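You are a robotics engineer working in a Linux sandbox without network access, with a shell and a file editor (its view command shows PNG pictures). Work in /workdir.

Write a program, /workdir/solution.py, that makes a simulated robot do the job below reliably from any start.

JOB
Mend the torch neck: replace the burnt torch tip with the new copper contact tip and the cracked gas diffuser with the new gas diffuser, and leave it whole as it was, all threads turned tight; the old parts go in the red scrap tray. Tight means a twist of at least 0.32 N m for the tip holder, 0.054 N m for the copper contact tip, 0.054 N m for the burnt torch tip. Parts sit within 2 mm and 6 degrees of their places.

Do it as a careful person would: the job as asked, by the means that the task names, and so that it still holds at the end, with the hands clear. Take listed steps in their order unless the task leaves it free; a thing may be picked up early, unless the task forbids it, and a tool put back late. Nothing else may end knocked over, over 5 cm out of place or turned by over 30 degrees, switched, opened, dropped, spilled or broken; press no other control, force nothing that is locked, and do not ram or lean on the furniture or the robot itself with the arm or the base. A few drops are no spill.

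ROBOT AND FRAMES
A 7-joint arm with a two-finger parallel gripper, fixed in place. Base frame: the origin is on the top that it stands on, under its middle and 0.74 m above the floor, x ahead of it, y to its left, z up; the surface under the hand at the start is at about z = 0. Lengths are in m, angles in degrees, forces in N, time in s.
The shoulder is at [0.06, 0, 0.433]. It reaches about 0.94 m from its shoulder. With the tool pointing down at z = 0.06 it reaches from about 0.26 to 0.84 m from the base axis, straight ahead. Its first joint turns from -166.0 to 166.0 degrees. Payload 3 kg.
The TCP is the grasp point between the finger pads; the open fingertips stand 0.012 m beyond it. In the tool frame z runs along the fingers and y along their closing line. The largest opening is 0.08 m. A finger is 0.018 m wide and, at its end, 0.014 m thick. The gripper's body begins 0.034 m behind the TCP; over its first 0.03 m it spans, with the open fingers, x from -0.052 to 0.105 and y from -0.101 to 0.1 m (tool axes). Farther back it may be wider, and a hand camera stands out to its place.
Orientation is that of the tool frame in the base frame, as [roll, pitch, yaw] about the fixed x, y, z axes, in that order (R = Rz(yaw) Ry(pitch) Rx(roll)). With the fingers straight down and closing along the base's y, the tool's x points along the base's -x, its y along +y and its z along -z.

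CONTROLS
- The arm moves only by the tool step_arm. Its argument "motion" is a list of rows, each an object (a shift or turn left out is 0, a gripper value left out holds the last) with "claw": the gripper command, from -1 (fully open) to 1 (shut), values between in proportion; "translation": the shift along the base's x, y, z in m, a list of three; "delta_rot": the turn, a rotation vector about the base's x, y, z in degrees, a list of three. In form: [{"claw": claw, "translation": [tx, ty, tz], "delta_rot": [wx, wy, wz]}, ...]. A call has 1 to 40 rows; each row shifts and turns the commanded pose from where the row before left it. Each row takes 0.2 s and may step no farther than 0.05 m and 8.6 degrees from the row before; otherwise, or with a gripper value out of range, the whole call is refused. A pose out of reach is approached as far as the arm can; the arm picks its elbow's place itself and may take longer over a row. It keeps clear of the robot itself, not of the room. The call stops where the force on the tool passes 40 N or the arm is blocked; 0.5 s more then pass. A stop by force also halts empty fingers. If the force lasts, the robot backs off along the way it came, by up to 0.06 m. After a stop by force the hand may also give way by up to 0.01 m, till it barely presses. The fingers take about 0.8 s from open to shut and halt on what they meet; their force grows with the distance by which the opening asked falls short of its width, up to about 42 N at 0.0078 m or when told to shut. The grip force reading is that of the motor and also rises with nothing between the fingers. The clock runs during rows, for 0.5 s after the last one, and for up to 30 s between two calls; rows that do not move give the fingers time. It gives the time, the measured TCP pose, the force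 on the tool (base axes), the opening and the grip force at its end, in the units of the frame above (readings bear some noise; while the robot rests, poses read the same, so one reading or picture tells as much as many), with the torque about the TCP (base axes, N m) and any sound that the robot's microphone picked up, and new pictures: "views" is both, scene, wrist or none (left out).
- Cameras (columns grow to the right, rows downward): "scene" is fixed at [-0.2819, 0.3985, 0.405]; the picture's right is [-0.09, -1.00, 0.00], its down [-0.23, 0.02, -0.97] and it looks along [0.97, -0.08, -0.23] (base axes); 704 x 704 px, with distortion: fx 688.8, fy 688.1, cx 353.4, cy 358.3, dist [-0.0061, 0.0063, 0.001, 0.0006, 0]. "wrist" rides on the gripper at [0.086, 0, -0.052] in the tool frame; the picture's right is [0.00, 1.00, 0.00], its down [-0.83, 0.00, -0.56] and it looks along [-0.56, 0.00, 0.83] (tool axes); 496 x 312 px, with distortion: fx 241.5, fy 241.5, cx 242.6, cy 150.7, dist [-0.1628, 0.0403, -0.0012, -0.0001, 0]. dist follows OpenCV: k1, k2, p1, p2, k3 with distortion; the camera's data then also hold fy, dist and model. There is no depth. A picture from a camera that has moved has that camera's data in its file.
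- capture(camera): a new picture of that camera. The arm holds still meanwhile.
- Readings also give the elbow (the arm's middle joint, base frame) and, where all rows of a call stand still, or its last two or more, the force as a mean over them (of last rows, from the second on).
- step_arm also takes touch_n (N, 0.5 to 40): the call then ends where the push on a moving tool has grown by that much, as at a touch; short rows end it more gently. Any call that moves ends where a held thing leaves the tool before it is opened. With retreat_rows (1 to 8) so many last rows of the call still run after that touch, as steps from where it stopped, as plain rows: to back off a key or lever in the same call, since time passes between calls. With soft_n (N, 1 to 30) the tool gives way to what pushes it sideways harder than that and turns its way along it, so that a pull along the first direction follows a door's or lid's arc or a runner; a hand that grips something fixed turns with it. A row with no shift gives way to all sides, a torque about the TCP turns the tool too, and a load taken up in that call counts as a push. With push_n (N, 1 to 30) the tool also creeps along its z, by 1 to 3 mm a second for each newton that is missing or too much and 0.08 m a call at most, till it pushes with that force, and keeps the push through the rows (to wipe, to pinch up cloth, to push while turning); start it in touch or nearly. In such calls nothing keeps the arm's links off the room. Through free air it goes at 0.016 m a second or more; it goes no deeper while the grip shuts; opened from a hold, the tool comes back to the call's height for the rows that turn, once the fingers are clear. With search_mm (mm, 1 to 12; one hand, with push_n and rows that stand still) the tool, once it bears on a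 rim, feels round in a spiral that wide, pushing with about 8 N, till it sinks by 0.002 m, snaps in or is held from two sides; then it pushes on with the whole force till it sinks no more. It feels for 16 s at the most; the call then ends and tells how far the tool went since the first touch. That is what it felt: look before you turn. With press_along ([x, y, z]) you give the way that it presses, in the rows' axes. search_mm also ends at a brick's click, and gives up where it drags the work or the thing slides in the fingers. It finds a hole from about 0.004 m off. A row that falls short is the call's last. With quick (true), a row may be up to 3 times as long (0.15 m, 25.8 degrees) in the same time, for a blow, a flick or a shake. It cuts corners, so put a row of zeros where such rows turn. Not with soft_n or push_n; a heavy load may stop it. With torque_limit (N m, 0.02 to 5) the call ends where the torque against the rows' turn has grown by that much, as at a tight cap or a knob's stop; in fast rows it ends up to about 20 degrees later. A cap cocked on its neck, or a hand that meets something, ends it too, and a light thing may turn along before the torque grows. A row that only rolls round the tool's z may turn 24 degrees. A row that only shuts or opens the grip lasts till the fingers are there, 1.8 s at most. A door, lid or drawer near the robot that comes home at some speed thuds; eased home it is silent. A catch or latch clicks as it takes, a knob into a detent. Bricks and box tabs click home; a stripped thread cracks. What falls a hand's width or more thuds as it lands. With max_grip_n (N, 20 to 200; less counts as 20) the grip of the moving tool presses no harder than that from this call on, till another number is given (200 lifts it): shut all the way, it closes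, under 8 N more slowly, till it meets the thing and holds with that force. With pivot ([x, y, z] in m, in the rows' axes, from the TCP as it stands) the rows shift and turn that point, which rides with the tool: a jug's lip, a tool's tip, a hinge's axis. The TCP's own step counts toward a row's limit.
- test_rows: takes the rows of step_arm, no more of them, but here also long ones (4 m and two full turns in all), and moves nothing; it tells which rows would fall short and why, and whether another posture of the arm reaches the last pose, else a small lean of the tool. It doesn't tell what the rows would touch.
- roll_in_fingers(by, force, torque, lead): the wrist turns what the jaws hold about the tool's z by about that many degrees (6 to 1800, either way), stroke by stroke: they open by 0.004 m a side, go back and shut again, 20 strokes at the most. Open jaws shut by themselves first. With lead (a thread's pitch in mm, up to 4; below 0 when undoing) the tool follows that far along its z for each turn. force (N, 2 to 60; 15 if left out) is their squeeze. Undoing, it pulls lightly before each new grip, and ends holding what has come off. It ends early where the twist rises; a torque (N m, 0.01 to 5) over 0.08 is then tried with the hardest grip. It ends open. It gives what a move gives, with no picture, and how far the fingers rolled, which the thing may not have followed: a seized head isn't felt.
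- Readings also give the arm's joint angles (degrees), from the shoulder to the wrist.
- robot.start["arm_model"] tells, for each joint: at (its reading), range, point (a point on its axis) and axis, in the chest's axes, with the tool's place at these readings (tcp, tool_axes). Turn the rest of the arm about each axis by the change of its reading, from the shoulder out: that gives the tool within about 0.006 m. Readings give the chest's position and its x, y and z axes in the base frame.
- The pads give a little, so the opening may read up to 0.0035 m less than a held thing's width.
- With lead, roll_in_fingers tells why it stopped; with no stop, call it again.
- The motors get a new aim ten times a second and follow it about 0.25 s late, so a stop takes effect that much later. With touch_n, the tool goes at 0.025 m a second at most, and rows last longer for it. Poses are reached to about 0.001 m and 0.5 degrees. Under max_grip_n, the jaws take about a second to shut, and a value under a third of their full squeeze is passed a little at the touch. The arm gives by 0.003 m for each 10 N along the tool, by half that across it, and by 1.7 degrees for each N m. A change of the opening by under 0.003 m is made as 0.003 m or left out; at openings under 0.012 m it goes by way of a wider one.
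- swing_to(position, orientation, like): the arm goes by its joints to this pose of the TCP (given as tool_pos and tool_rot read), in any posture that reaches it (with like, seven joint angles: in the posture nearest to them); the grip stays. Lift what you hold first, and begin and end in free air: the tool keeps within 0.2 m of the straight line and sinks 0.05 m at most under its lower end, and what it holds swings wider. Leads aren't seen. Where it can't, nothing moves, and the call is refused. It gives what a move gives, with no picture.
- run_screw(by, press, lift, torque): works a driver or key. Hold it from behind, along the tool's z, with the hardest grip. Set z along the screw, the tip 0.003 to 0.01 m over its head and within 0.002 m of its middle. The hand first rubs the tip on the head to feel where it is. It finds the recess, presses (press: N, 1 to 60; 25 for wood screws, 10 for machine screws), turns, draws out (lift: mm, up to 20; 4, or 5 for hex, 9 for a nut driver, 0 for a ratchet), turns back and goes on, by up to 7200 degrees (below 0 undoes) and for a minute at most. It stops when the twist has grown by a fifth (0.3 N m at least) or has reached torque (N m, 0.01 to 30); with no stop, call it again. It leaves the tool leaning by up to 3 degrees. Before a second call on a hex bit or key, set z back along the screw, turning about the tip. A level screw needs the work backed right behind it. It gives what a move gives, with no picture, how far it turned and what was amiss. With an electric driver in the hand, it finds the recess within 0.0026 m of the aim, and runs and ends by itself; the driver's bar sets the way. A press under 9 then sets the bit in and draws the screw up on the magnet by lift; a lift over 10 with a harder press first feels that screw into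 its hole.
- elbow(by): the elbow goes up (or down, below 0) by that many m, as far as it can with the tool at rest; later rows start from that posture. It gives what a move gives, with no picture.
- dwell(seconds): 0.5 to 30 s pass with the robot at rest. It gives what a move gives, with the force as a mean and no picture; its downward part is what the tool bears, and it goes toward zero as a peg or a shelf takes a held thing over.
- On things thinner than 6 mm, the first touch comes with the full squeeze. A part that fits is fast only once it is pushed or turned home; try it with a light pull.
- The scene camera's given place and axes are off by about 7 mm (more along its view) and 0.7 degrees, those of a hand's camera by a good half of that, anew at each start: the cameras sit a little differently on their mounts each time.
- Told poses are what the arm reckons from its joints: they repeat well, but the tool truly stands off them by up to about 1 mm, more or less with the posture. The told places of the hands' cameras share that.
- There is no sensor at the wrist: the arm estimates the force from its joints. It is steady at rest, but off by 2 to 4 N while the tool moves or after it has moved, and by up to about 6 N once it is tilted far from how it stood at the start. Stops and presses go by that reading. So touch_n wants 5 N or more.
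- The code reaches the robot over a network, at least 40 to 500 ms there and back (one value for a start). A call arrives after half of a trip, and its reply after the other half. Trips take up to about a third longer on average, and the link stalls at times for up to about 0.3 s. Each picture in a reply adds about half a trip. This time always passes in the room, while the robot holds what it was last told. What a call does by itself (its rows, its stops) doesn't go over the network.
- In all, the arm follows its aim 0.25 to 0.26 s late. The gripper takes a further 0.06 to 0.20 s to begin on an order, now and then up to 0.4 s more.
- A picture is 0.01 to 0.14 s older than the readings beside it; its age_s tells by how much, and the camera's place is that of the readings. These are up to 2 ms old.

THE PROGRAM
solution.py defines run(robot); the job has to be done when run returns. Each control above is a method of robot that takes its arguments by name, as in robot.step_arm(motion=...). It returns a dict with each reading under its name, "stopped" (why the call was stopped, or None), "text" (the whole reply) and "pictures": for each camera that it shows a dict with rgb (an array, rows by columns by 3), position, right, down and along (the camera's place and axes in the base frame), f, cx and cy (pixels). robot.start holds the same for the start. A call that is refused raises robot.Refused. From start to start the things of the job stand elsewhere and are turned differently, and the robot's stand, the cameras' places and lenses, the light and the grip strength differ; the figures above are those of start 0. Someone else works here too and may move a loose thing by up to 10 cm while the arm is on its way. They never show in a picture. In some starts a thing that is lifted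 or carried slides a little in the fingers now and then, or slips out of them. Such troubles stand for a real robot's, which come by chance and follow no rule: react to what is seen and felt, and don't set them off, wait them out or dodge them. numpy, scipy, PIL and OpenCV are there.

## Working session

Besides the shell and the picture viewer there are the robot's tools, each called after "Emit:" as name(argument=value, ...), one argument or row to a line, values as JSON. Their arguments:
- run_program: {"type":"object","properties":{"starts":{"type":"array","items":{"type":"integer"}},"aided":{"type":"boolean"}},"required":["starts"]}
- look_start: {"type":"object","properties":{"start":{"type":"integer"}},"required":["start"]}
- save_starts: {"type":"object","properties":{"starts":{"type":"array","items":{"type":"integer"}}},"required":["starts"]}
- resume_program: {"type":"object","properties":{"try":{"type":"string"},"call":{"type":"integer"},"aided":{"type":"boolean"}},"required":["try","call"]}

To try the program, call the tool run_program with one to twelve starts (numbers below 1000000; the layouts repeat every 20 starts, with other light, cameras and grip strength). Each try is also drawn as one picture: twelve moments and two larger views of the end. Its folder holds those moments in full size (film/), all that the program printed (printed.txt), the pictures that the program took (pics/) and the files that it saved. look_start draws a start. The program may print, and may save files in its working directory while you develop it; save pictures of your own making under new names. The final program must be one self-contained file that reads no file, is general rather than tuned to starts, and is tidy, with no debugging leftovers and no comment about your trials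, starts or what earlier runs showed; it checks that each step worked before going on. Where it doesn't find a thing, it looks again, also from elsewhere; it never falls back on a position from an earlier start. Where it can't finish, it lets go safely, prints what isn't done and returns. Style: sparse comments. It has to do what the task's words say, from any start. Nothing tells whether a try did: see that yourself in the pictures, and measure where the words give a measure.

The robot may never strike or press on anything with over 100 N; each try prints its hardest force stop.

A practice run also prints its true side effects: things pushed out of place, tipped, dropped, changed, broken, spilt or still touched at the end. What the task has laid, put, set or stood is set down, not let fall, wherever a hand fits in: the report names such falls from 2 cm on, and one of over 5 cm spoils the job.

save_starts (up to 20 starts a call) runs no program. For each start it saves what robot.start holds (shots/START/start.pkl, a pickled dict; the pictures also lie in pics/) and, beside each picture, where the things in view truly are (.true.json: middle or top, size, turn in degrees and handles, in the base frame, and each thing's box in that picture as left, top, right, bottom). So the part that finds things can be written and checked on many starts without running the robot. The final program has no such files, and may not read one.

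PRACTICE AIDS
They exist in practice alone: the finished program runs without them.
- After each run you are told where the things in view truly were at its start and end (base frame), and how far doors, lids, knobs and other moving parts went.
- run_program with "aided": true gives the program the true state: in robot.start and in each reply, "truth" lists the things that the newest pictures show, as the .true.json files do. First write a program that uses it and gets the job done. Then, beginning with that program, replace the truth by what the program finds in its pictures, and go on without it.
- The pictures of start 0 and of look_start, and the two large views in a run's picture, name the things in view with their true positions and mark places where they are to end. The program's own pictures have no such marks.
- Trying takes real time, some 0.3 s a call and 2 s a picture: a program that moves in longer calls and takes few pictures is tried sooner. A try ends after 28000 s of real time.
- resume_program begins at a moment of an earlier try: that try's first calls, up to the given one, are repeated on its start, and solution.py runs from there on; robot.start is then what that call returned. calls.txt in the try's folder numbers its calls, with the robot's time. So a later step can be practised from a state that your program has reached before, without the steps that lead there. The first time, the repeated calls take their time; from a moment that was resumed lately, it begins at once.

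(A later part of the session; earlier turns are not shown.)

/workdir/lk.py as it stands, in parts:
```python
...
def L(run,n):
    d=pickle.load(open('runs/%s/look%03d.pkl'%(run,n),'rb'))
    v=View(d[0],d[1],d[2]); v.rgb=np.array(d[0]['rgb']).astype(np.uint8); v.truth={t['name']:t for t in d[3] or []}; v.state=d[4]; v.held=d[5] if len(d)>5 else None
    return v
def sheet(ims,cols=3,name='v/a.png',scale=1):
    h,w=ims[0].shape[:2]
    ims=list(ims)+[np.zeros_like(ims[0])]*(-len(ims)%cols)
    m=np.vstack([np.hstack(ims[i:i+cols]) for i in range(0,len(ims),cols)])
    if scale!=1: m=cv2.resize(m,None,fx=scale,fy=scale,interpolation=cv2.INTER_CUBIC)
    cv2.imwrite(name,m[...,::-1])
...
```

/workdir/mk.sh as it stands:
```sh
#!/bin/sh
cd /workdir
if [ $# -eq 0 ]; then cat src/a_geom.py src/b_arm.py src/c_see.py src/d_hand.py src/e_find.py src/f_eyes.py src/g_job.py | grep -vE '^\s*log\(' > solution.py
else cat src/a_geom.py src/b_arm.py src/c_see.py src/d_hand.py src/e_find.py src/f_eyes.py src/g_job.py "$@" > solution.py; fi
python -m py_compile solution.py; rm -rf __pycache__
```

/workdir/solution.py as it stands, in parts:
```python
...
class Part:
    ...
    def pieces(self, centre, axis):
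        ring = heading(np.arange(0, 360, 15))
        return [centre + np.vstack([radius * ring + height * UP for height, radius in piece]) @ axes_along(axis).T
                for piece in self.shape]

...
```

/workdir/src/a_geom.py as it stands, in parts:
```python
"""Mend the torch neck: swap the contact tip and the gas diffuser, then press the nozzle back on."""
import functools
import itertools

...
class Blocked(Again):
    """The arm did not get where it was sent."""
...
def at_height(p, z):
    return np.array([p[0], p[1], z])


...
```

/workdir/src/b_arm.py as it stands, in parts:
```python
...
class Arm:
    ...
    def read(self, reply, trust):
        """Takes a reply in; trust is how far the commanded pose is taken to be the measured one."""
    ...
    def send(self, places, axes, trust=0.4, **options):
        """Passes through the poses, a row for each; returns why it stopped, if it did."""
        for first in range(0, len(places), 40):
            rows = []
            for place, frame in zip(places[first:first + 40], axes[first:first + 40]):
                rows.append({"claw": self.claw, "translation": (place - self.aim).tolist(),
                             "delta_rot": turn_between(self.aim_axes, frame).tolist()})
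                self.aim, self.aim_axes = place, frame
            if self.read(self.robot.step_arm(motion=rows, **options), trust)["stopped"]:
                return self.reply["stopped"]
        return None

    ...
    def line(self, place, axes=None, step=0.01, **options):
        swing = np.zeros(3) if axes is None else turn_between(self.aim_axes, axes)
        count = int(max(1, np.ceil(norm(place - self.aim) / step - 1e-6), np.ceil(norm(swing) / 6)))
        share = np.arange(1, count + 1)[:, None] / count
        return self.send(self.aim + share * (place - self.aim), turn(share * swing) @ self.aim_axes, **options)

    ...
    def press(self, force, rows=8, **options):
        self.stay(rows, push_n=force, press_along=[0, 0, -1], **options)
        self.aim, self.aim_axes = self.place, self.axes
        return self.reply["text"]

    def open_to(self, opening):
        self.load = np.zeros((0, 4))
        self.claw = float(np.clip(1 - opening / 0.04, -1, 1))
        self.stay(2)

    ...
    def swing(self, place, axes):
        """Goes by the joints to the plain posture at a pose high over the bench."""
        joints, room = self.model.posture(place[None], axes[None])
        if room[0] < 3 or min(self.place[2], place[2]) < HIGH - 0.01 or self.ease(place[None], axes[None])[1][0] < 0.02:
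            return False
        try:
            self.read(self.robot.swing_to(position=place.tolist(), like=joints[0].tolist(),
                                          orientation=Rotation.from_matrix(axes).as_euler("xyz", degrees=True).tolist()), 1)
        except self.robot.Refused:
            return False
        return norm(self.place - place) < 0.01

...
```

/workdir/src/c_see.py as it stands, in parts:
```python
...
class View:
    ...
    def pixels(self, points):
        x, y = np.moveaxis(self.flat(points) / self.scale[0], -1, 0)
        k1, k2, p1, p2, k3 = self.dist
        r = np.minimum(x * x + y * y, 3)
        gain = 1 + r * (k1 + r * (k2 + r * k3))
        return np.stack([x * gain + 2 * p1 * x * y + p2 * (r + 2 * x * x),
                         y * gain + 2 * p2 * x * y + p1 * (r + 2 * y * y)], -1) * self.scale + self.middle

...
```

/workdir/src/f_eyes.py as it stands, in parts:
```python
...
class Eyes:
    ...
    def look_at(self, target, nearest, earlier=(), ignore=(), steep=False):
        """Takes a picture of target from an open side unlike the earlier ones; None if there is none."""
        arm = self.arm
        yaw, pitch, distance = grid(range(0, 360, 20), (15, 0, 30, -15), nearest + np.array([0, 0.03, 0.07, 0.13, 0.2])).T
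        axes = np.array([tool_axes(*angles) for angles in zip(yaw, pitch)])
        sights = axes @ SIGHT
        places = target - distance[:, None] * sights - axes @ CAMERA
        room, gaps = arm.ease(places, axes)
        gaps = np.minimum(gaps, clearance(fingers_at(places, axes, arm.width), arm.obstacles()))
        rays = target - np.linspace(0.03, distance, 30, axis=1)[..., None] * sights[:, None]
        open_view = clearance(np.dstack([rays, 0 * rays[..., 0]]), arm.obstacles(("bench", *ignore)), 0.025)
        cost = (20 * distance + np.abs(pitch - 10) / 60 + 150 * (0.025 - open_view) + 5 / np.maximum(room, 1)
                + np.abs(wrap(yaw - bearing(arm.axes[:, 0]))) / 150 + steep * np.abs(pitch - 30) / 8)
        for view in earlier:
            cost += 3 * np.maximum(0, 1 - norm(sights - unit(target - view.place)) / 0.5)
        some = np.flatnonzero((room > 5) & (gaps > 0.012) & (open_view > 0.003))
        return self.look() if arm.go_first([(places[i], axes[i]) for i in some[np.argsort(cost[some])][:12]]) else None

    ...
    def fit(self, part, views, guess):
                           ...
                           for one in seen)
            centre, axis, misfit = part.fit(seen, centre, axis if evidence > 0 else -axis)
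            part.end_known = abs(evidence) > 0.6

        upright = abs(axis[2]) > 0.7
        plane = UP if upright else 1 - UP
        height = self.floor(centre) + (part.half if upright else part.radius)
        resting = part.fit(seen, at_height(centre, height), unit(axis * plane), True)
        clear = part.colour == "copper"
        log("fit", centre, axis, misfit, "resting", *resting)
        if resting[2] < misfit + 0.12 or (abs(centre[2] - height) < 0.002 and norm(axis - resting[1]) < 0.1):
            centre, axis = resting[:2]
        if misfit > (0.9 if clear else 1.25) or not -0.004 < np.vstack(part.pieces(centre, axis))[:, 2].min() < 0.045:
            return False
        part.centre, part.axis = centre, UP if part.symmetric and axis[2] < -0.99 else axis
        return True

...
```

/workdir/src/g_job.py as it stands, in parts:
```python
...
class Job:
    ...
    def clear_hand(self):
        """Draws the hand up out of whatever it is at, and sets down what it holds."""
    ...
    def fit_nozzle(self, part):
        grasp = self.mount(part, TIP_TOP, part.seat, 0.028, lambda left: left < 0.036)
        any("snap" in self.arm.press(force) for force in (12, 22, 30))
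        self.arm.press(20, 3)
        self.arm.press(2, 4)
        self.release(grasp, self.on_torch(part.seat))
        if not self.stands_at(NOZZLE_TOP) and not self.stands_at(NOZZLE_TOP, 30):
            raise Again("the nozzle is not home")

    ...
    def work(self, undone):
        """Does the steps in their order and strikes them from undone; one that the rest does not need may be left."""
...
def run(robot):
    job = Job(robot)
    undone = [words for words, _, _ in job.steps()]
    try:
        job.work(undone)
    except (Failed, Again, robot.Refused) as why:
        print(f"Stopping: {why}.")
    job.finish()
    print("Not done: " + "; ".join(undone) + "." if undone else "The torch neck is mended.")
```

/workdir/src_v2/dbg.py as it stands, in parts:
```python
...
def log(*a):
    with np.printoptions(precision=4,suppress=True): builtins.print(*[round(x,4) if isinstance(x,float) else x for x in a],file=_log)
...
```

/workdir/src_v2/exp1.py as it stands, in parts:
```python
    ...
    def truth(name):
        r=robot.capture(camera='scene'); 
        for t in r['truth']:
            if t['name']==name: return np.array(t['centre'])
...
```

```bash
cd /workdir && cat lk.py && grep -nE 'INJECT|  look|> measure' runs/024_start45/log.txt | tail -16
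```

```text
import pickle, numpy as np, cv2, sys
src=''.join(open('src/%s.py'%n).read() for n in ('a_geom','b_arm','c_see','d_hand','e_find','f_eyes','g_job'))
exec(src); log=print
np.set_printoptions(precision=4,suppress=True)
def L(run,n):
    d=pickle.load(open('runs/%s/look%03d.pkl'%(run,n),'rb'))
    v=View(d[0],d[1],d[2]); v.rgb=np.array(d[0]['rgb']).astype(np.uint8); v.truth={t['name']:t for t in d[3] or []}; v.state=d[4]; v.held=d[5] if len(d)>5 else None
    return v
def sheet(ims,cols=3,name='v/a.png',scale=1):
    h,w=ims[0].shape[:2]
    ims=list(ims)+[np.zeros_like(ims[0])]*(-len(ims)%cols)
    m=np.vstack([np.hstack(ims[i:i+cols]) for i in range(0,len(ims),cols)])
    if scale!=1: m=cv2.resize(m,None,fx=scale,fy=scale,interpolation=cv2.INTER_CUBIC)
    cv2.imwrite(name,m[...,::-1])
def eyes_for(v):
    e=Eyes.__new__(Eyes); a=Arm.__new__(Arm); e.arm=a; e.torch=v.state[0]; e.fix=np.zeros(6)
    a.solids={k:[Solid(*s) for s in g] for k,g in v.state[1].items()}
    return e
148: > measure cracked diffuser True [ 0.5691 -0.122   0.0105] [-0.0904 -0.9959  0.    ] end True 17.1s
152:  look 23 [-16, 42, 2, 125, -4, 13, -95]
167:  look 24 [39, 30, 2, 160, 7, -11, -80]
177:  look 25 [70, 24, -16, 152, -31, 30, -16]
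198:  look 26 [33, 52, -12, 102, 2, 39, -37]
200:  look 27 [13, 45, 5, 118, -13, 18, -91]
202:  look 28 [0, 45, 14, 120, -32, 19, -139]
203: > measure new diffuser True [0.6017 0.1688 0.0095] [0. 0. 1.] end True 16.1s
207:  look 29 [-1, 48, 15, 115, -31, 22, -141]
220:INJECT new diffuser
228:  look 30 [-13, 18, 11, 134, -39, 26, -88]
230:  look 31 [-8, 46, -2, 118, -54, 12, -76]
233:  look 32 [-17, 48, 7, 106, 3, 40, -154]
235:  look 33 [-17, 44, 6, 118, -15, 18, -179]
237: > measure new diffuser True [ 0.6331 -0.0921  0.0105] [ 0.4693 -0.883   0.    ] end True 21.9s
241:  look 34 [-6, 47, -3, 114, 7, 20, -132]
```

```bash
cd /workdir && cat > t17.py <<'E'
from lk import *
ims=[]
for n in (26,27,28,29,31,32,33,34):
    v=L('024_start45',n); c=np.array(v.truth['new gas diffuser']['centre']); p=v.pixels(c).astype(int)
    im=cv2.copyMakeBorder(v.rgb,50,50,50,50,cv2.BORDER_CONSTANT)[p[1]+10:p[1]+90,p[0]+10:p[0]+90]
    ims.append(im)
sheet(ims,4,scale=3.5)
E
python t17.py
```

```text
(no output)
```

View /workdir/v/a.png

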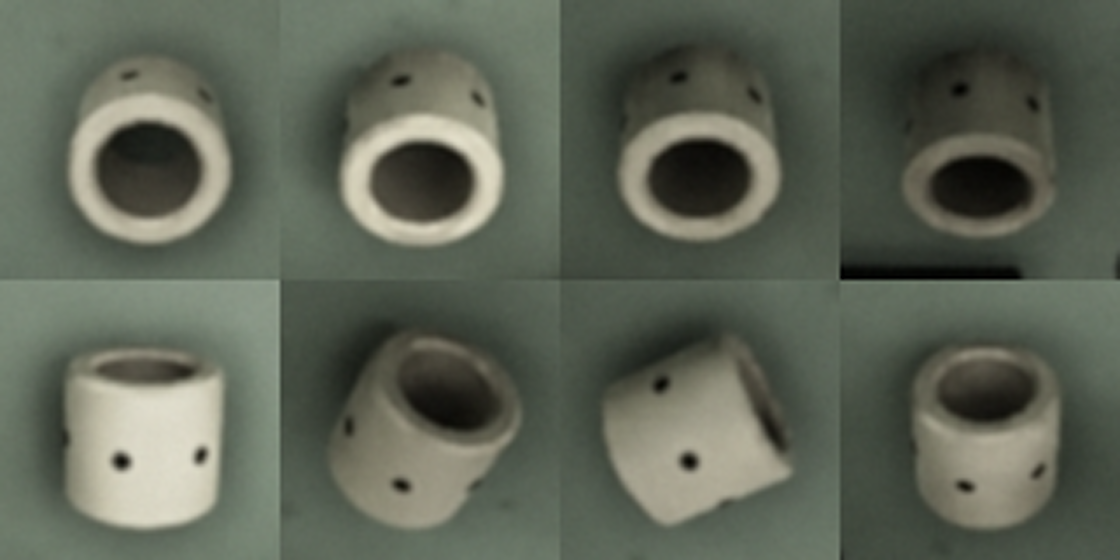

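```bash
cd /workdir && for d in runs/01[3-9]_* runs/02[01]_*; do [ -f $d/log.txt ] && ./sm.sh $d | tr '\n' ' ' | grep -oE '^[0-9]+_start[0-9]+|\*\*DROPPED [a-z]+ [a-z]*|SLIDE [A-Za-z]+ \[[^]]*\]' | tr '\n' ' ' | grep -E 'DROP|SLIDE'; done; grep -n "injected\|slip" -i runs/02[01]_*/printed.txt | head
```

```text
014_start2 SLIDE NOZ [3.3, 0.1, 27.2] SLIDE NOZ [-12.5, 67.4, 180.5] **DROPPED nozzle meas 
015_start1 SLIDE NOZ [15.1, 37.0, 114.2] **DROPPED nozzle meas 
015_start3 SLIDE NOZ [1.2, 0.2, 47.3] **DROPPED nozzle meas 
016_start6 **DROPPED burnt tip **DROPPED burnt tip 
016_start7 **DROPPED burnt tip 
019_start12 SLIDE odif [0.6, 0.1, 8.9] 
019_start15 SLIDE otip [0.3, 0.2, 4.4] 
020_start13 SLIDE DIF [-1.8, 0.8, 12.9] 
021_start6 SLIDE DIF [-1.5, -0.2, 31.5] **DROPPED new diffuser 
runs/021_start6/printed.txt:1:The new diffuser slipped from the fingers.
```

```bash
cd /workdir && for d in runs/015_start1 runs/015_start3 runs/014_start2; do ./sm.sh $d; grep -E 'DROPPED|> measure nozzle|> hover nozzle|TRUE NOZ' $d/log.txt | cut -c1-140 | awk 'NR<=16'; done
```

```text
015_start1 #remove_n !thud.39 SLIDE NOZ [15.1, 37.0, 114.2] **DROPPED nozzle meas/4 #scrap -840 -720 #scrap #tighten_ 59T 180 152T 1T 
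 fit_diff meas/3 st 1.0 m 19.3 a -0.7 f 0.9 #fit_tip meas?/3 st 0.3 meas/3 st 0.5 m 1.4 a 1.3 t -1.0 900 513T 64T 22T 2T f 1.2 #fit_nozz meas/3 st 2.3 meas/3 st 2.3 meas/3 st 2.6 meas/3 st 2.4 meas/3 st 1.8 m 18.4 f 1.1
     TRUE NOZ [0.6, 0.1, 0.101] yaw 0.0 tilt 0
 > hover nozzle off [ 0.    -0.     0.019] along [ 0.  0. -1.] open 0.041 2.0s
     TRUE NOZ [0.601, 0.1, 0.101] yaw 0.0 tilt 1
     TRUE NOZ [0.601, 0.101, 0.112] yaw 0.0 tilt 1 inhand err [-0.9 -1.1  0.2]
     TRUE NOZ [0.601, 0.1, 0.191] yaw 0.0 tilt 1 inhand err [-1.2 -0.7  0.1]
     TRUE NOZ [0.494, -0.06, 0.015] yaw 6.0 tilt 90 inhand err [ 15.1  37.  114.2]
DROPPED nozzle
     TRUE NOZ [0.494, -0.062, 0.014] yaw 6.0 tilt 90
 > measure nozzle True [ 0.4959 -0.0607  0.0134] [-0.1146  0.9934  0.    ] end True 11.2s
 > measure nozzle True [ 0.4959 -0.061   0.0135] [-0.1153  0.9933  0.    ] end True 12.2s
 > hover nozzle off [ 0.    -0.     0.002] along [1. 0. 0.] open 0.041 7.3s
 > measure nozzle True [ 0.4958 -0.0612  0.0136] [-0.1156  0.9933  0.    ] end True 13.7s
 > hover nozzle off [ 0.    -0.     0.002] along [ 1. -0. -0.] open 0.041 9.0s
 > measure nozzle True [ 0.4959 -0.0613  0.0132] [-0.1153  0.9933  0.    ] end True 12.4s
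 > hover nozzle off [ 0.    -0.     0.002] along [ 1. -0. -0.] open 0.041 10.1s
 > measure nozzle True [ 0.4958 -0.0611  0.0137] [-0.1165  0.9932  0.    ] end True 13.5s
015_start3 #remove_n #scrap -900 -620 #scrap #tighten_ 89T 76T 121T 42T 42T 
 fit_diff meas/3 st 1.4 m 21.1 a 0.7 f 0.6 #fit_tip meas/3 !nudge>shut.138 meas/3 st 0.2 meas/3 st 0.7 m -0.9 a -1.0 t -2.4 900 519T 2T f 0.7 #fit_nozz meas/4 st 0.4 SLIDE NOZ [1.2, 0.2, 47.3] **DROPPED nozzle meas/4 st 0.4 m 7.3 f 0.6
     TRUE NOZ [0.55, 0.1, 0.101] yaw 0.0 tilt 0
 > hover nozzle off [ 0.    -0.     0.019] along [ 0.  0. -1.] open 0.041 2.7s
     TRUE NOZ [0.55, 0.1, 0.111] yaw 0.0 tilt 0 inhand err [-0.5 -0.1  0.5]
     TRUE NOZ [0.55, 0.1, 0.192] yaw 0.0 tilt 0 inhand err [-0.2  0.1  0. ]
     TRUE NOZ [0.451, -0.099, 0.074] yaw 60.0 tilt 0 inhand err [-0.4  0.1 -0.1]
     TRUE NOZ [0.451, -0.1, 0.051] yaw 60.0 tilt 0 inhand err [-1.  -0.2  0.6]
     TRUE NOZ [0.451, -0.1, 0.039] yaw 60.0 tilt 0 inhand err [-1.1  0.6  0.3]
     TRUE NOZ [0.45, -0.1, 0.039] yaw 60.0 tilt 0
 > measure nozzle True [ 0.4507 -0.0995  0.039 ] [0. 0. 1.] end True 16.3s
 > hover nozzle off [ 0.    -0.     0.019] along [ 0.  0. -1.] open 0.041 2.9s
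     TRUE NOZ [0.451, -0.099, 0.039] yaw 60.0 tilt 1
     TRUE NOZ [0.451, -0.098, 0.039] yaw 59.0 tilt 0 inhand err [ 1.2  0.2 47.3]
DROPPED nozzle
 > measure nozzle True [ 0.4508 -0.097   0.039 ] [0. 0. 1.] end True 14.6s
 > hover nozzle off [ 0.    -0.     0.019] along [ 0.  0. -1.] open 0.041 4.1s
     TRUE NOZ [0.451, -0.097, 0.039] yaw 60.0 tilt 1
014_start2 #remove_n SLIDE NOZ [3.3, 0.1, 27.2] #remove_t -900 -620 #scrap #check_ho 60T 
 fit_diff meas/3 st 0.1 m -0.8 f 0.6 #fit_tip meas/3 st 1.4 m 1.5 a 1.5 a 1.5 900 519T f 0.6 #fit_nozz meas/3 st 0.0 SLIDE NOZ [-12.5, 67.4, 180.5] **DROPPED nozzle meas/4 st 1.7 m 14.2
     TRUE NOZ [0.353, 0.495, 0.101] yaw 45.0 tilt 0
 > hover nozzle off [ 0.    -0.     0.019] along [ 0.  0. -1.] open 0.041 3.3s
     TRUE NOZ [0.353, 0.495, 0.101] yaw 45.0 tilt 1
     TRUE NOZ [0.353, 0.494, 0.111] yaw 45.0 tilt 1 inhand err [ 1.1 -0.1 -0.3]
     TRUE NOZ [0.353, 0.494, 0.192] yaw 45.0 tilt 1 inhand err [ 1.2  0.1 -0.2]
     TRUE NOZ [0.434, 0.275, 0.075] yaw 95.0 tilt 1 inhand err [ 0.6  0.2 -0.5]
     TRUE NOZ [0.432, 0.274, 0.039] yaw 81.0 tilt 0 inhand err [ 3.3  0.1 27.2]
 > measure nozzle True [0.4317 0.2735 0.0388] [0. 0. 1.] end True 10.9s
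 > hover nozzle off [ 0.    -0.     0.019] along [ 0.  0. -1.] open 0.041 2.8s
     TRUE NOZ [0.432, 0.273, 0.085] yaw 81.0 tilt 0 inhand err [-0.9 -0.1  0.2]
     TRUE NOZ [0.379, 0.323, 0.02] yaw 46.0 tilt 96 inhand err [-12.5  67.4 180.5]
DROPPED nozzle
     TRUE NOZ [0.382, 0.321, 0.014] yaw 48.0 tilt 90
 > measure nozzle True [0.3817 0.3206 0.0133] [-0.7409  0.6716  0.    ] end True 10.5s
 > hover nozzle off [ 0.    -0.     0.002] along [ 1. -0. -0.] open 0.041 4.0s
     TRUE NOZ [0.382, 0.321, 0.013] yaw 48.0 tilt 90
```

```bash
cd /workdir && cp -r src src_v3 && python - <<'E'
import re
def sub(f,a,b):
    s=open('src/'+f).read(); assert s.count(a)==1,(f,a,s.count(a)); open('src/'+f,'w').write(s.replace(a,b))
sub('a_geom.py','import functools\n','import contextlib\nimport functools\n')
sub('b_arm.py','''            if self.read(self.robot.step_arm(motion=rows, **options), trust)["stopped"]:
                return self.reply["stopped"]
''','''            try:
                reply = self.robot.step_arm(motion=rows, **options)
            except self.robot.Refused as why:
                self.aim, self.aim_axes = self.place, self.axes
                raise Blocked(f"a move was refused ({why})") from why
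            if self.read(reply, trust)["stopped"]:
                return reply["stopped"]
''')
sub('b_arm.py','''        try:
            self.read(self.robot.swing_to(position=place.tolist(), like=joints[0].tolist(),
                                          orientation=Rotation.from_matrix(axes).as_euler("xyz", degrees=True).tolist()), 1)
''','''        angles = Rotation.from_matrix(axes).as_euler("xyz", degrees=True).tolist()
        try:
            self.read(self.robot.swing_to(position=place.tolist(), orientation=angles, like=joints[0].tolist()), 1)
''')
sub('f_eyes.py','''        clear = part.colour == "copper"
''','')
sub('f_eyes.py','''        if misfit > (0.9 if clear else 1.25) or not -0.004 < np.vstack(part.pieces(centre, axis))[:, 2].min() < 0.045:
''','''        bottom = np.vstack(part.pieces(centre, axis))[:, 2].min()
        if misfit > (0.9 if part.colour == "copper" else 1.25) or not -0.004 < bottom < 0.045:
''')
sub('g_job.py','''        any("snap" in self.arm.press(force) for force in (12, 22, 30))
''','''        for force in (12, 22, 30):
            if "snap" in self.arm.press(force):
                break
''')
sub('g_job.py','''        arm = self.arm
        try:
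            self.clear_hand()
        except (Failed, Again, self.robot.Refused):
            if arm.holding:
                arm.line(at_height(arm.place, 0), step=0.004, touch_n=6)
                arm.open_to(arm.width + 0.01)
        arm.line(at_height(arm.place, max(arm.place[2], 0.24)), step=0.02)
''','''        """Leaves the hand empty and clear of the work."""
        arm = self.arm
        with contextlib.suppress(Exception):
            self.clear_hand()
        with contextlib.suppress(Again):
            if arm.holding:
                arm.line(at_height(arm.place, 0), step=0.004, touch_n=6)
                arm.open_to(arm.width + 0.01)
        with contextlib.suppress(Again):
            arm.line(at_height(arm.place, max(arm.place[2], 0.24)), step=0.02)
''')
sub('g_job.py','''    except (Failed, Again, robot.Refused) as why:
        print(f"Stopping: {why}.")
''','''    except Exception as why:
        log("STOP", __import__("traceback").format_exc())
        print(f"Stopping: {why}.")
''')
E
./mk.sh && awk 'length>120{print FILENAME": "FNR": "length}' solution.py | wc -l; python -m pyflakes solution.py 2>&1 | head; ./mk.sh src/dbg.py
```

```text
8
python3.13: No module named pyflakes
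```

Emit:
run_program(
  starts=[56,58,60,62,63],
  aided=true,
)

```text
start 56: the program ran to its end; ended at 701 s after 218 calls; force stops 0; side effects: none; picture: runs/025_start56/film.png
truly, at the start (base frame, m): new gas diffuser middle [0.319, 0.344, 0.01], turned -94.0 degrees; copper contact tip middle [0.249, 0.278, 0.006], turned -1.0 degrees; copper torch nozzle middle [0.2, 0.6, 0.101], turned -90.0 degrees; scrap top [0.19, 0.81, 0.004], turned -90.0 degrees; torch leaflet middle [0.376, 0.705, 0.133], turned -95.0 degrees
truly, at the end (base frame, m): copper contact tip middle [0.2, 0.6, 0.119], turned 169.0 degrees; copper torch nozzle middle [0.201, 0.6, 0.101], turned -57.0 degrees; burnt torch tip middle [0.211, 0.756, 0.01], turned 47.0 degrees; cracked gas diffuser middle [0.159, 0.784, 0.014], turned -90.0 degrees; scrap top [0.19, 0.803, 0.004], turned -90.0 degrees; torch leaflet middle [0.376, 0.705, 0.133], turned -95.0 degrees; red scrap tray middle [0.19, 0.803, 0.015], turned -90.0 degrees
The nozzle slipped from the fingers.
The torch neck is mended.

start 58: the program ran to its end; ended at 529 s after 183 calls; force stops 0; side effects: none; picture: runs/025_start58/film.png
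truly, at the start (base frame, m): new gas diffuser middle [0.512, 0.219, 0.01], turned -11.0 degrees; copper contact tip middle [0.606, 0.127, 0.014], turned 171.0 degrees; copper torch nozzle middle [0.6, 0.1, 0.101], turned 180.0 degrees; scrap top [0.81, 0.11, 0.004], turned 180.0 degrees; torch leaflet middle [0.619, -0.171, 0.133], turned -176.0 degrees
truly, at the end (base frame, m): neck insulator middle [0.6, 0.1, 0.07], turned 180.0 degrees; new gas diffuser middle [0.6, 0.1, 0.097], turned -48.0 degrees; tip holder middle [0.6, 0.1, 0.093], turned -180.0 degrees; copper contact tip middle [0.648, 0.138, 0.014], turned 137.0 degrees; copper torch nozzle middle [0.445, 0.33, 0.014], turned -75.0 degrees; burnt torch tip middle [0.786, 0.088, 0.023], turned -130.0 degrees; cracked gas diffuser middle [0.785, 0.138, 0.014], turned 155.0 degrees; scrap top [0.811, 0.11, 0.004], turned -180.0 degrees; red scrap tray middle [0.811, 0.11, 0.015], turned -180.0 degrees; torch leaflet middle [0.619, -0.171, 0.133], turned -176.0 degrees
Trying again: there was no clear way for the hand.
Trying again: there was no clear way for the hand.
Trying again: there was no clear way for the hand.
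Trying again: there was no clear way for the hand.
Trying again: there was no clear way for the hand.
Stopping: it did not work with the new tip in 5 tries.
Not done: screw the new tip in; press the nozzle back on.

start 60: the program ran to its end; ended at 622 s after 209 calls; force stops 0; side effects: none; picture: runs/025_start60/film.png
truly, at the start (base frame, m): new gas diffuser middle [0.492, 0.162, 0.01], turned -93.0 degrees; copper contact tip middle [0.448, 0.183, 0.006], turned -113.0 degrees; copper torch nozzle middle [0.495, 0.283, 0.101], turned -135.0 degrees; burnt torch tip middle [0.495, 0.283, 0.119], turned -135.0 degrees; scrap top [0.636, 0.438, 0.004], turned -135.0 degrees; red scrap tray middle [0.636, 0.438, 0.015], turned -135.0 degrees; torch leaflet middle [0.616, 0.027, 0.133], turned -144.0 degrees
truly, at the end (base frame, m): copper contact tip middle [0.495, 0.283, 0.119], turned -11.0 degrees; copper torch nozzle middle [0.496, 0.283, 0.101], turned -31.0 degrees; burnt torch tip middle [0.634, 0.408, 0.023], turned -46.0 degrees; cracked gas diffuser middle [0.641, 0.473, 0.014], turned -136.0 degrees; scrap top [0.637, 0.438, 0.004], turned -135.0 degrees; red scrap tray middle [0.637, 0.438, 0.015], turned -135.0 degrees; torch leaflet middle [0.616, 0.027, 0.133], turned -144.0 degrees
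The torch neck is mended.

start 62: the program ran to its end; ended at 674 s after 245 calls; force stops 0; side effects: none; picture: runs/025_start62/film.png
truly, at the start (base frame, m): new gas diffuser middle [0.43, 0.607, 0.01], turned -55.0 degrees; copper contact tip middle [0.503, 0.455, 0.006], turned 14.0 degrees; copper torch nozzle middle [0.354, 0.495, 0.101], turned 45.0 degrees; burnt torch tip middle [0.354, 0.495, 0.119], turned 45.0 degrees; scrap top [0.212, 0.339, 0.004], turned 45.0 degrees; red scrap tray middle [0.212, 0.339, 0.015], turned 45.0 degrees; torch leaflet middle [0.113, 0.694, 0.133], turned 49.0 degrees
truly, at the end (base frame, m): copper contact tip middle [0.354, 0.495, 0.119], turned 6.0 degrees; copper torch nozzle middle [0.354, 0.496, 0.101], turned 101.0 degrees; burnt torch tip middle [0.211, 0.308, 0.023], turned -56.0 degrees; cracked gas diffuser middle [0.218, 0.371, 0.014], turned 76.0 degrees; scrap top [0.212, 0.339, 0.004], turned 45.0 degrees; red scrap tray middle [0.212, 0.339, 0.015], turned 45.0 degrees; torch leaflet middle [0.113, 0.694, 0.133], turned 49.0 degrees
The new diffuser slipped from the fingers.
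The torch neck is mended.

start 63: the program ran to its end; ended at 767 s after 253 calls; force stops 0; side effects: none; picture: runs/025_start63/film.png
truly, at the start (base frame, m): new gas diffuser middle [0.66, 0.126, 0.01], turned -106.0 degrees; copper contact tip middle [0.736, 0.335, 0.006], turned 48.0 degrees; copper torch nozzle middle [0.55, 0.1, 0.101], turned 0.0 degrees; burnt torch tip middle [0.55, 0.1, 0.119], turned 0.0 degrees; scrap top [0.34, 0.09, 0.004], turned 0.0 degrees; torch leaflet middle [0.437, 0.302, 0.133], turned 9.0 degrees; red scrap tray middle [0.34, 0.09, 0.015], turned 0.0 degrees
truly, at the end (base frame, m): copper contact tip middle [0.55, 0.1, 0.119], turned -89.0 degrees; copper torch nozzle middle [0.551, 0.1, 0.101], turned 61.0 degrees; burnt torch tip middle [0.315, 0.07, 0.023], turned 100.0 degrees; cracked gas diffuser middle [0.364, 0.108, 0.014], turned 150.0 degrees; scrap top [0.34, 0.09, 0.004], turned 0.0 degrees; torch leaflet middle [0.437, 0.302, 0.133], turned 9.0 degrees; red scrap tray middle [0.34, 0.09, 0.015], turned 0.0 degrees
The torch neck is mended.
```

```bash
cd /workdir && ./sm.sh runs/025_start*; awk '/===== fit_tip/{p=1} p' runs/025_start58/log.txt | cut -c1-190 | head -90
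```

```text
025_start56 cal 10 0.28 #remove_n SLIDE NOZ [-0.4, -0.6, 7.3] !thud.45 SLIDE NOZ [-44.7, -48.6, 160.6] **DROPPED nozzle meas/4 #scrap -890 -720 tray 0.90 #scrap tray 1.06 #tighten_ 2T 
 fit_diff meas/3 st 0.4 m 20.1 a 0.2 f 1.0 #fit_tip meas/3 st 0.4 m 0.6 a 0.6 900 542T 114T f 1.1 #fit_nozz meas/3 st 0.3 m 14.1 a 14.1 f 0.7
025_start58 !swing.10 cal 10 0.25 #remove_n #scrap -900 -550 tray 0.88 #scrap tray 1.03 #tighten_ 31T 
 fit_diff meas/3 st 0.9 m 20.9 a 0.7 f 0.5 #fit_tip meas?/3 !nudge>shut.146 meas?/3 st 2.4 SLIDE TIP [18.6, 3.6, -10.4] **AGAIN there was no clear way for the hand **AGAIN there was no clear way for the hand **AGAIN there was no clear way for the hand **AGAIN there was no clear way for the hand **AGAIN there was no clear way for the hand
025_start60 cal 10 0.20 #remove_n #scrap -900 -580 SLIDE otip [-0.8, -0.6, 2.8] tray 0.86 #scrap tray 1.03 #tighten_ 1T 
 fit_diff meas/3 meas/3 st 1.1 m 21.5 a 1.9 f 0.3 #fit_tip meas/3 st 0.3 m 0.9 a -0.3 900 531T 1T f 0.5 #fit_nozz meas/3 st 0.3 m 7.8 a 7.8 f 0.1
025_start62 cal 10 0.23 #remove_n #scrap -900 -620 tray 0.86 #scrap tray 1.02 #tighten_ 1T 
 fit_diff meas/3 st 1.0 !thud.119 SLIDE DIF [-25.9, -11.9, 127.2] **DROPPED new diffuser meas/4 st 0.9 m 20.5 a -0.2 f 0.1 #fit_tip meas/3 st 0.3 m 8.1 a -0.8 900 536T 2T f 0.1 #fit_nozz meas/4 st 0.2 m 7.7 a 7.7 f 0.1
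025_start63 cal 10 0.24 #remove_n #scrap -900 -620 tray 0.84 #scrap tray 1.01 #tighten_ 42T 
 fit_diff meas/3 st 1.0 m 0.3 a 0.3 f 0.4 #fit_tip meas/3 !nudge>shut.136 meas/3 st 0.6 meas/3 st 0.6 m 0.6 a 0.6 900 521T 16T f 0.6 #fit_nozz meas/3 st 0.2 m 6.7 a 6.7 f 0.6
===== fit_tip
  .136 >mount>take>locate>open_to t 365.2 [0.5991, 0.0996, 0.1494] [-180, 0, 180] F [2.4, -2.2, 0.7] w 0.0705
  .137 look_at>go_first>go>travel t 368.9 [0.6043, 0.1272, 0.0887] [-180, 0, 100] F [0.7, -2.6, 2.6] w 0.0705
     TRUE tip holder [0.6, 0.1, 0.093] yaw -180.0 tilt 0
  look 23 [20, 39, -6, 121, 10, 21, 87]
  .139 look_at>go_first>go>travel t 372.2 [0.5896, 0.1385, 0.0856] [180, 15, 140] F [2.2, -1.7, -0.2] w 0.0705
  .140 easure>look_at>go_first>go t 373.8 [0.5899, 0.1381, 0.0855] [180, 15, 140] F [1.6, -2.8, 1.0] w 0.0705 out of reach, approached as far as the arm can: row 1
  look 24 [19, 38, -7, 125, -44, 11, 98]
  .142 look_at>go_first>go>travel t 384.3 [0.6228, 0.1386, 0.24] [-180, 15, 41] F [1.1, -1.5, -1.5] w 0.0705
  .143 look_at>go_first>go>travel t 385.9 [0.6211, 0.1388, 0.0853] [180, 15, 40] F [1.7, -2.7, 0.1] w 0.0705
  .144 easure>look_at>go_first>go t 387.5 [0.6212, 0.1384, 0.0853] [-180, 15, 40] F [1.0, -2.4, -0.6] w 0.0705 out of reach, approached as far as the arm can: row 1
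  look 25 [10, 45, 5, 106, -14, 44, -194]
fit [0.6053 0.1262 0.0143] [-0.9855  0.1695 -0.0086] 0.8416 resting [0.6055 0.1259 0.0137] [-0.9847  0.1743  0.    ] 0.8889
 > measure new tip True [0.6055 0.1259 0.0137] [-0.9847  0.1743  0.    ] end False 24.4s
 > hover None 0.0s
 > hover None 0.0s
  .146 _tip>mount>take>nudge>shut t 394.5 [0.6211, 0.1384, 0.0851] [-180, 15, 40] F [1.1, -2.4, -0.4] w 0.0
  .147 mount>take>nudge>go>travel t 428.4 [0.5605, 0.1371, 0.0457] [-180, -39, -28] F [1.5, -2.1, 0.3] w 0.0
  .148 it_tip>mount>take>nudge>go t 430.6 [0.561, 0.1371, 0.0453] [180, -39, -28] F [1.1, -1.4, -0.1] w 0.0 out of reach, approached as far as the arm can: row 1
  .149 p>mount>take>nudge>descend t 431.9 [0.5598, 0.1366, 0.0311] [-180, -39, -28] F [0.5, -1.5, -0.5] w 0.0
  .150 >take>nudge>descend>settle t 432.8 [0.5607, 0.137, 0.0307] [180, -39, -28] F [0.6, -1.6, -0.8] w 0.0
  .151 p>mount>take>nudge>descend t 434.8 [0.5616, 0.138, 0.0256] [-179, -38, -29] F [-0.7, -1.5, -2.0] w 0.0 the forearm leant on something, up to 22 N
  .152 fit_tip>mount>take>nudge t 438.9 [0.6079, 0.1471, 0.0241] [-180, -39, -28] F [0.4, -2.2, 0.8] w 0.0 the forearm leant on something, up to 29 N
     TRUE TIP [0.629, 0.128, 0.015] yaw 97.0 tilt 96
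     TRUE NOZ [0.445, 0.33, 0.014] yaw -75.0 tilt 90
  .153 _tip>mount>take>nudge>move t 440.2 [0.6041, 0.1456, 0.0438] [-180, -39, -28] F [0.0, -0.9, -1.1] w 0.0
     TRUE TIP [0.629, 0.127, 0.014] yaw 79.0 tilt 90
  .154 >mount>take>locate>open_to t 446.0 [0.6095, 0.1649, 0.0479] [-178, -39, -27] F [19.1, 31.5, 0.7] w 0.0653
  .155 look_at>go_first>go>travel t 449.8 [0.6401, 0.134, 0.067] [-180, 15, 0] F [1.4, -2.1, 1.1] w 0.0695
     TRUE DIF [0.6, 0.1, 0.097] yaw -48.0 tilt 0
  .156 easure>look_at>go_first>go t 451.3 [0.6399, 0.1341, 0.0668] [-180, 15, 0] F [1.5, -2.9, -0.3] w 0.0695 out of reach, approached as far as the arm can: row 1
  look 26 [16, 50, -4, 99, 9, 46, -174]
  .158 look_at>go_first>go>travel t 461.4 [0.6296, 0.1271, 0.2393] [-179, 0, 102] F [2.5, -1.3, -0.9] w 0.0695
  .159 look_at>go_first>go>travel t 463.4 [0.6296, 0.1271, 0.0882] [180, 0, 80] F [1.0, -2.7, 2.2] w 0.0695
  .160 easure>look_at>go_first>go t 465.0 [0.6291, 0.1268, 0.088] [180, 0, 80] F [1.4, -2.7, -0.1] w 0.0695 out of reach, approached as far as the arm can: row 1
  look 27 [27, 42, -13, 115, 21, 24, 98]
  .162 look_at>go_first>go>travel t 475.2 [0.6431, 0.1369, 0.2398] [171, 9, -6] F [0.9, -2.5, 0.7] w 0.0695
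  .163 look_at>go_first>go>travel t 478.0 [0.6457, 0.139, 0.0858] [-180, 15, 40] F [1.8, -2.8, -0.3] w 0.0695
  .164 easure>look_at>go_first>go t 479.1 [0.6456, 0.1393, 0.0856] [-180, 15, 40] F [0.8, -2.4, -0.6] w 0.0695 out of reach, approached as far as the arm can: row 1
  look 28 [-1, 49, 17, 99, -26, 50, -188]
fit [0.629  0.127  0.0135] [-0.9828  0.1845  0.0074] 0.7039 resting [0.6291 0.1271 0.0137] [-0.9833  0.1819  0.    ] 0.7066
 > measure new tip True [0.6291 0.1271 0.0137] [-0.9833  0.1819  0.    ] end False 32.8s
 > hover None 0.0s
  .166 mount>take>hover>open_to t 485.3 [0.6456, 0.1393, 0.0856] [-180, 15, 40] F [0.8, -2.4, -0.6] w 0.0565
  .167 mount>take>hover>go>travel t 486.6 [0.6368, 0.1265, 0.0488] [-180, 30, 39] F [-0.3, -3.1, 0.9] w 0.0565
 > hover new tip off [ 0.0003 -0.0055  0.0118] along [-0.5567 -0.766   0.3214] open 0.057 4.6s
  look 29 [4, 60, 14, 84, -26, 68, -188]
 > still_there [-0.002  -0.0013  0.    ] 2.0s
  .169 ount>take>close_on>descend t 488.6 [0.6375, 0.1264, 0.0306] [-180, 30, 40] F [0.1, -2.5, 0.9] w 0.0565
  .170 ke>close_on>descend>settle t 489.4 [0.6374, 0.1264, 0.0307] [-180, 30, 40] F [0.1, -2.5, 0.8] w 0.0565
  .171 ke>close_on>descend>settle t 490.3 [0.6368, 0.1266, 0.0297] [180, 30, 39] F [0.1, -2.4, 1.1] w 0.0565
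  .172 ount>take>close_on>descend t 492.1 [0.6364, 0.1263, 0.0237] [-180, 30, 39] F [0.6, -2.7, 0.4] w 0.0565
  .173 p>mount>take>close_on>shut t 494.0 [0.6369, 0.1266, 0.0243] [180, 30, 39] F [0.8, -2.4, 2.8] w 0.0095
     TRUE TIP [0.648, 0.138, 0.014] yaw 133.0 tilt 86
  .174 fit_tip>mount>take>move t 495.3 [0.637, 0.1266, 0.0496] [180, 30, 39] F [-0.6, -2.0, 1.1] w 0.0095
     TRUE TIP [0.648, 0.138, 0.039] yaw 130.0 tilt 86 inhand err [ 18.6   3.6 -10.4]
AGAIN there was no clear way for the hand
  .175 clear_hand t 498.4 [0.6366, 0.1264, 0.0897] [180, 30, 39] F [-0.4, -1.1, 0.1] w 0.0095
     TRUE TIP [0.647, 0.138, 0.079] yaw 130.0 tilt 85 inhand err [ 18.4   3.  -10.2]
AGAIN there was no clear way for the hand
  .176 clear_hand t 501.4 [0.6366, 0.1272, 0.1307] [180, 30, 39] F [-1.8, -3.4, -0.7] w 0.0095
     TRUE TIP [0.648, 0.138, 0.12] yaw 129.0 tilt 85 inhand err [ 18.6   4.3 -10.3]
AGAIN there was no clear way for the hand
  .177 clear_hand t 504.5 [0.6369, 0.1277, 0.1715] [180, 30, 39] F [1.6, -3.6, -0.4] w 0.0095
     TRUE TIP [0.648, 0.139, 0.161] yaw 129.0 tilt 85 inhand err [ 18.6   3.7 -10.5]
AGAIN there was no clear way for the hand
  .178 clear_hand t 507.7 [0.637, 0.1274, 0.2118] [180, 30, 39] F [0.6, -1.2, -0.8] w 0.0095
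     TRUE TIP [0.648, 0.139, 0.201] yaw 129.0 tilt 85 inhand err [ 18.8   3.4 -10.3]
AGAIN there was no clear way for the hand
STOP Traceback (most recent call last):
  File "solution.py", line 1703, in run
    job.work(undone)
    ~~~~~~~~^^^^^^^^
  File "solution.py", line 1677, in work
    self.persist(step, part)
    ~~~~~~~~~~~~^^^^^^^^^^^^
  File "solution.py", line 1525, in persist
    raise Failed(f"it did not work with the {part.name} in {TRIES} tries")
<run_path>.Failed: it did not work with the new tip in 5 tries

  .179 ule>>run>finish>clear_hand t 510.8 [0.6366, 0.1277, 0.2521] [180, 30, 39] F [0.3, -0.6, -1.5] w 0.0095
     TRUE TIP [0.648, 0.139, 0.241] yaw 128.0 tilt 85 inhand err [ 19.1   3.9 -10.1]
  .180 n_code><module>>run>finish t 520.2 [0.6366, 0.1279, 0.0916] [180, 30, 39] F [-0.2, -1.6, 0.6] w 0.0095
     TRUE TIP [0.648, 0.139, 0.081] yaw 127.0 tilt 84 inhand err [ 18.7   4.  -10.5]
  .181 n_code><module>>run>finish t 524.6 [0.6368, 0.1271, 0.0244] [180, 30, 39] F [1.5, 0.7, 1.5] w 0.0092 stopped in row 19: TOUCH
     TRUE TIP [0.648, 0.139, 0.014] yaw 129.0 tilt 85 inhand err [ 18.9   3.3 -10.8]
  .182 module>>run>finish>open_to t 526.0 [0.6368, 0.127, 0.0243] [180, 30, 39] F [1.4, 0.5, 0.9] w 0.0192
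     TRUE TIP [0.648, 0.138, 0.014] yaw 137.0 tilt 89
  .183 n_code><module>>run>finish t 528.9 [0.6367, 0.1276, 0.2402] [180, 30, 39] F [-1.0, -2.0, 0.1] w 0.0192
```

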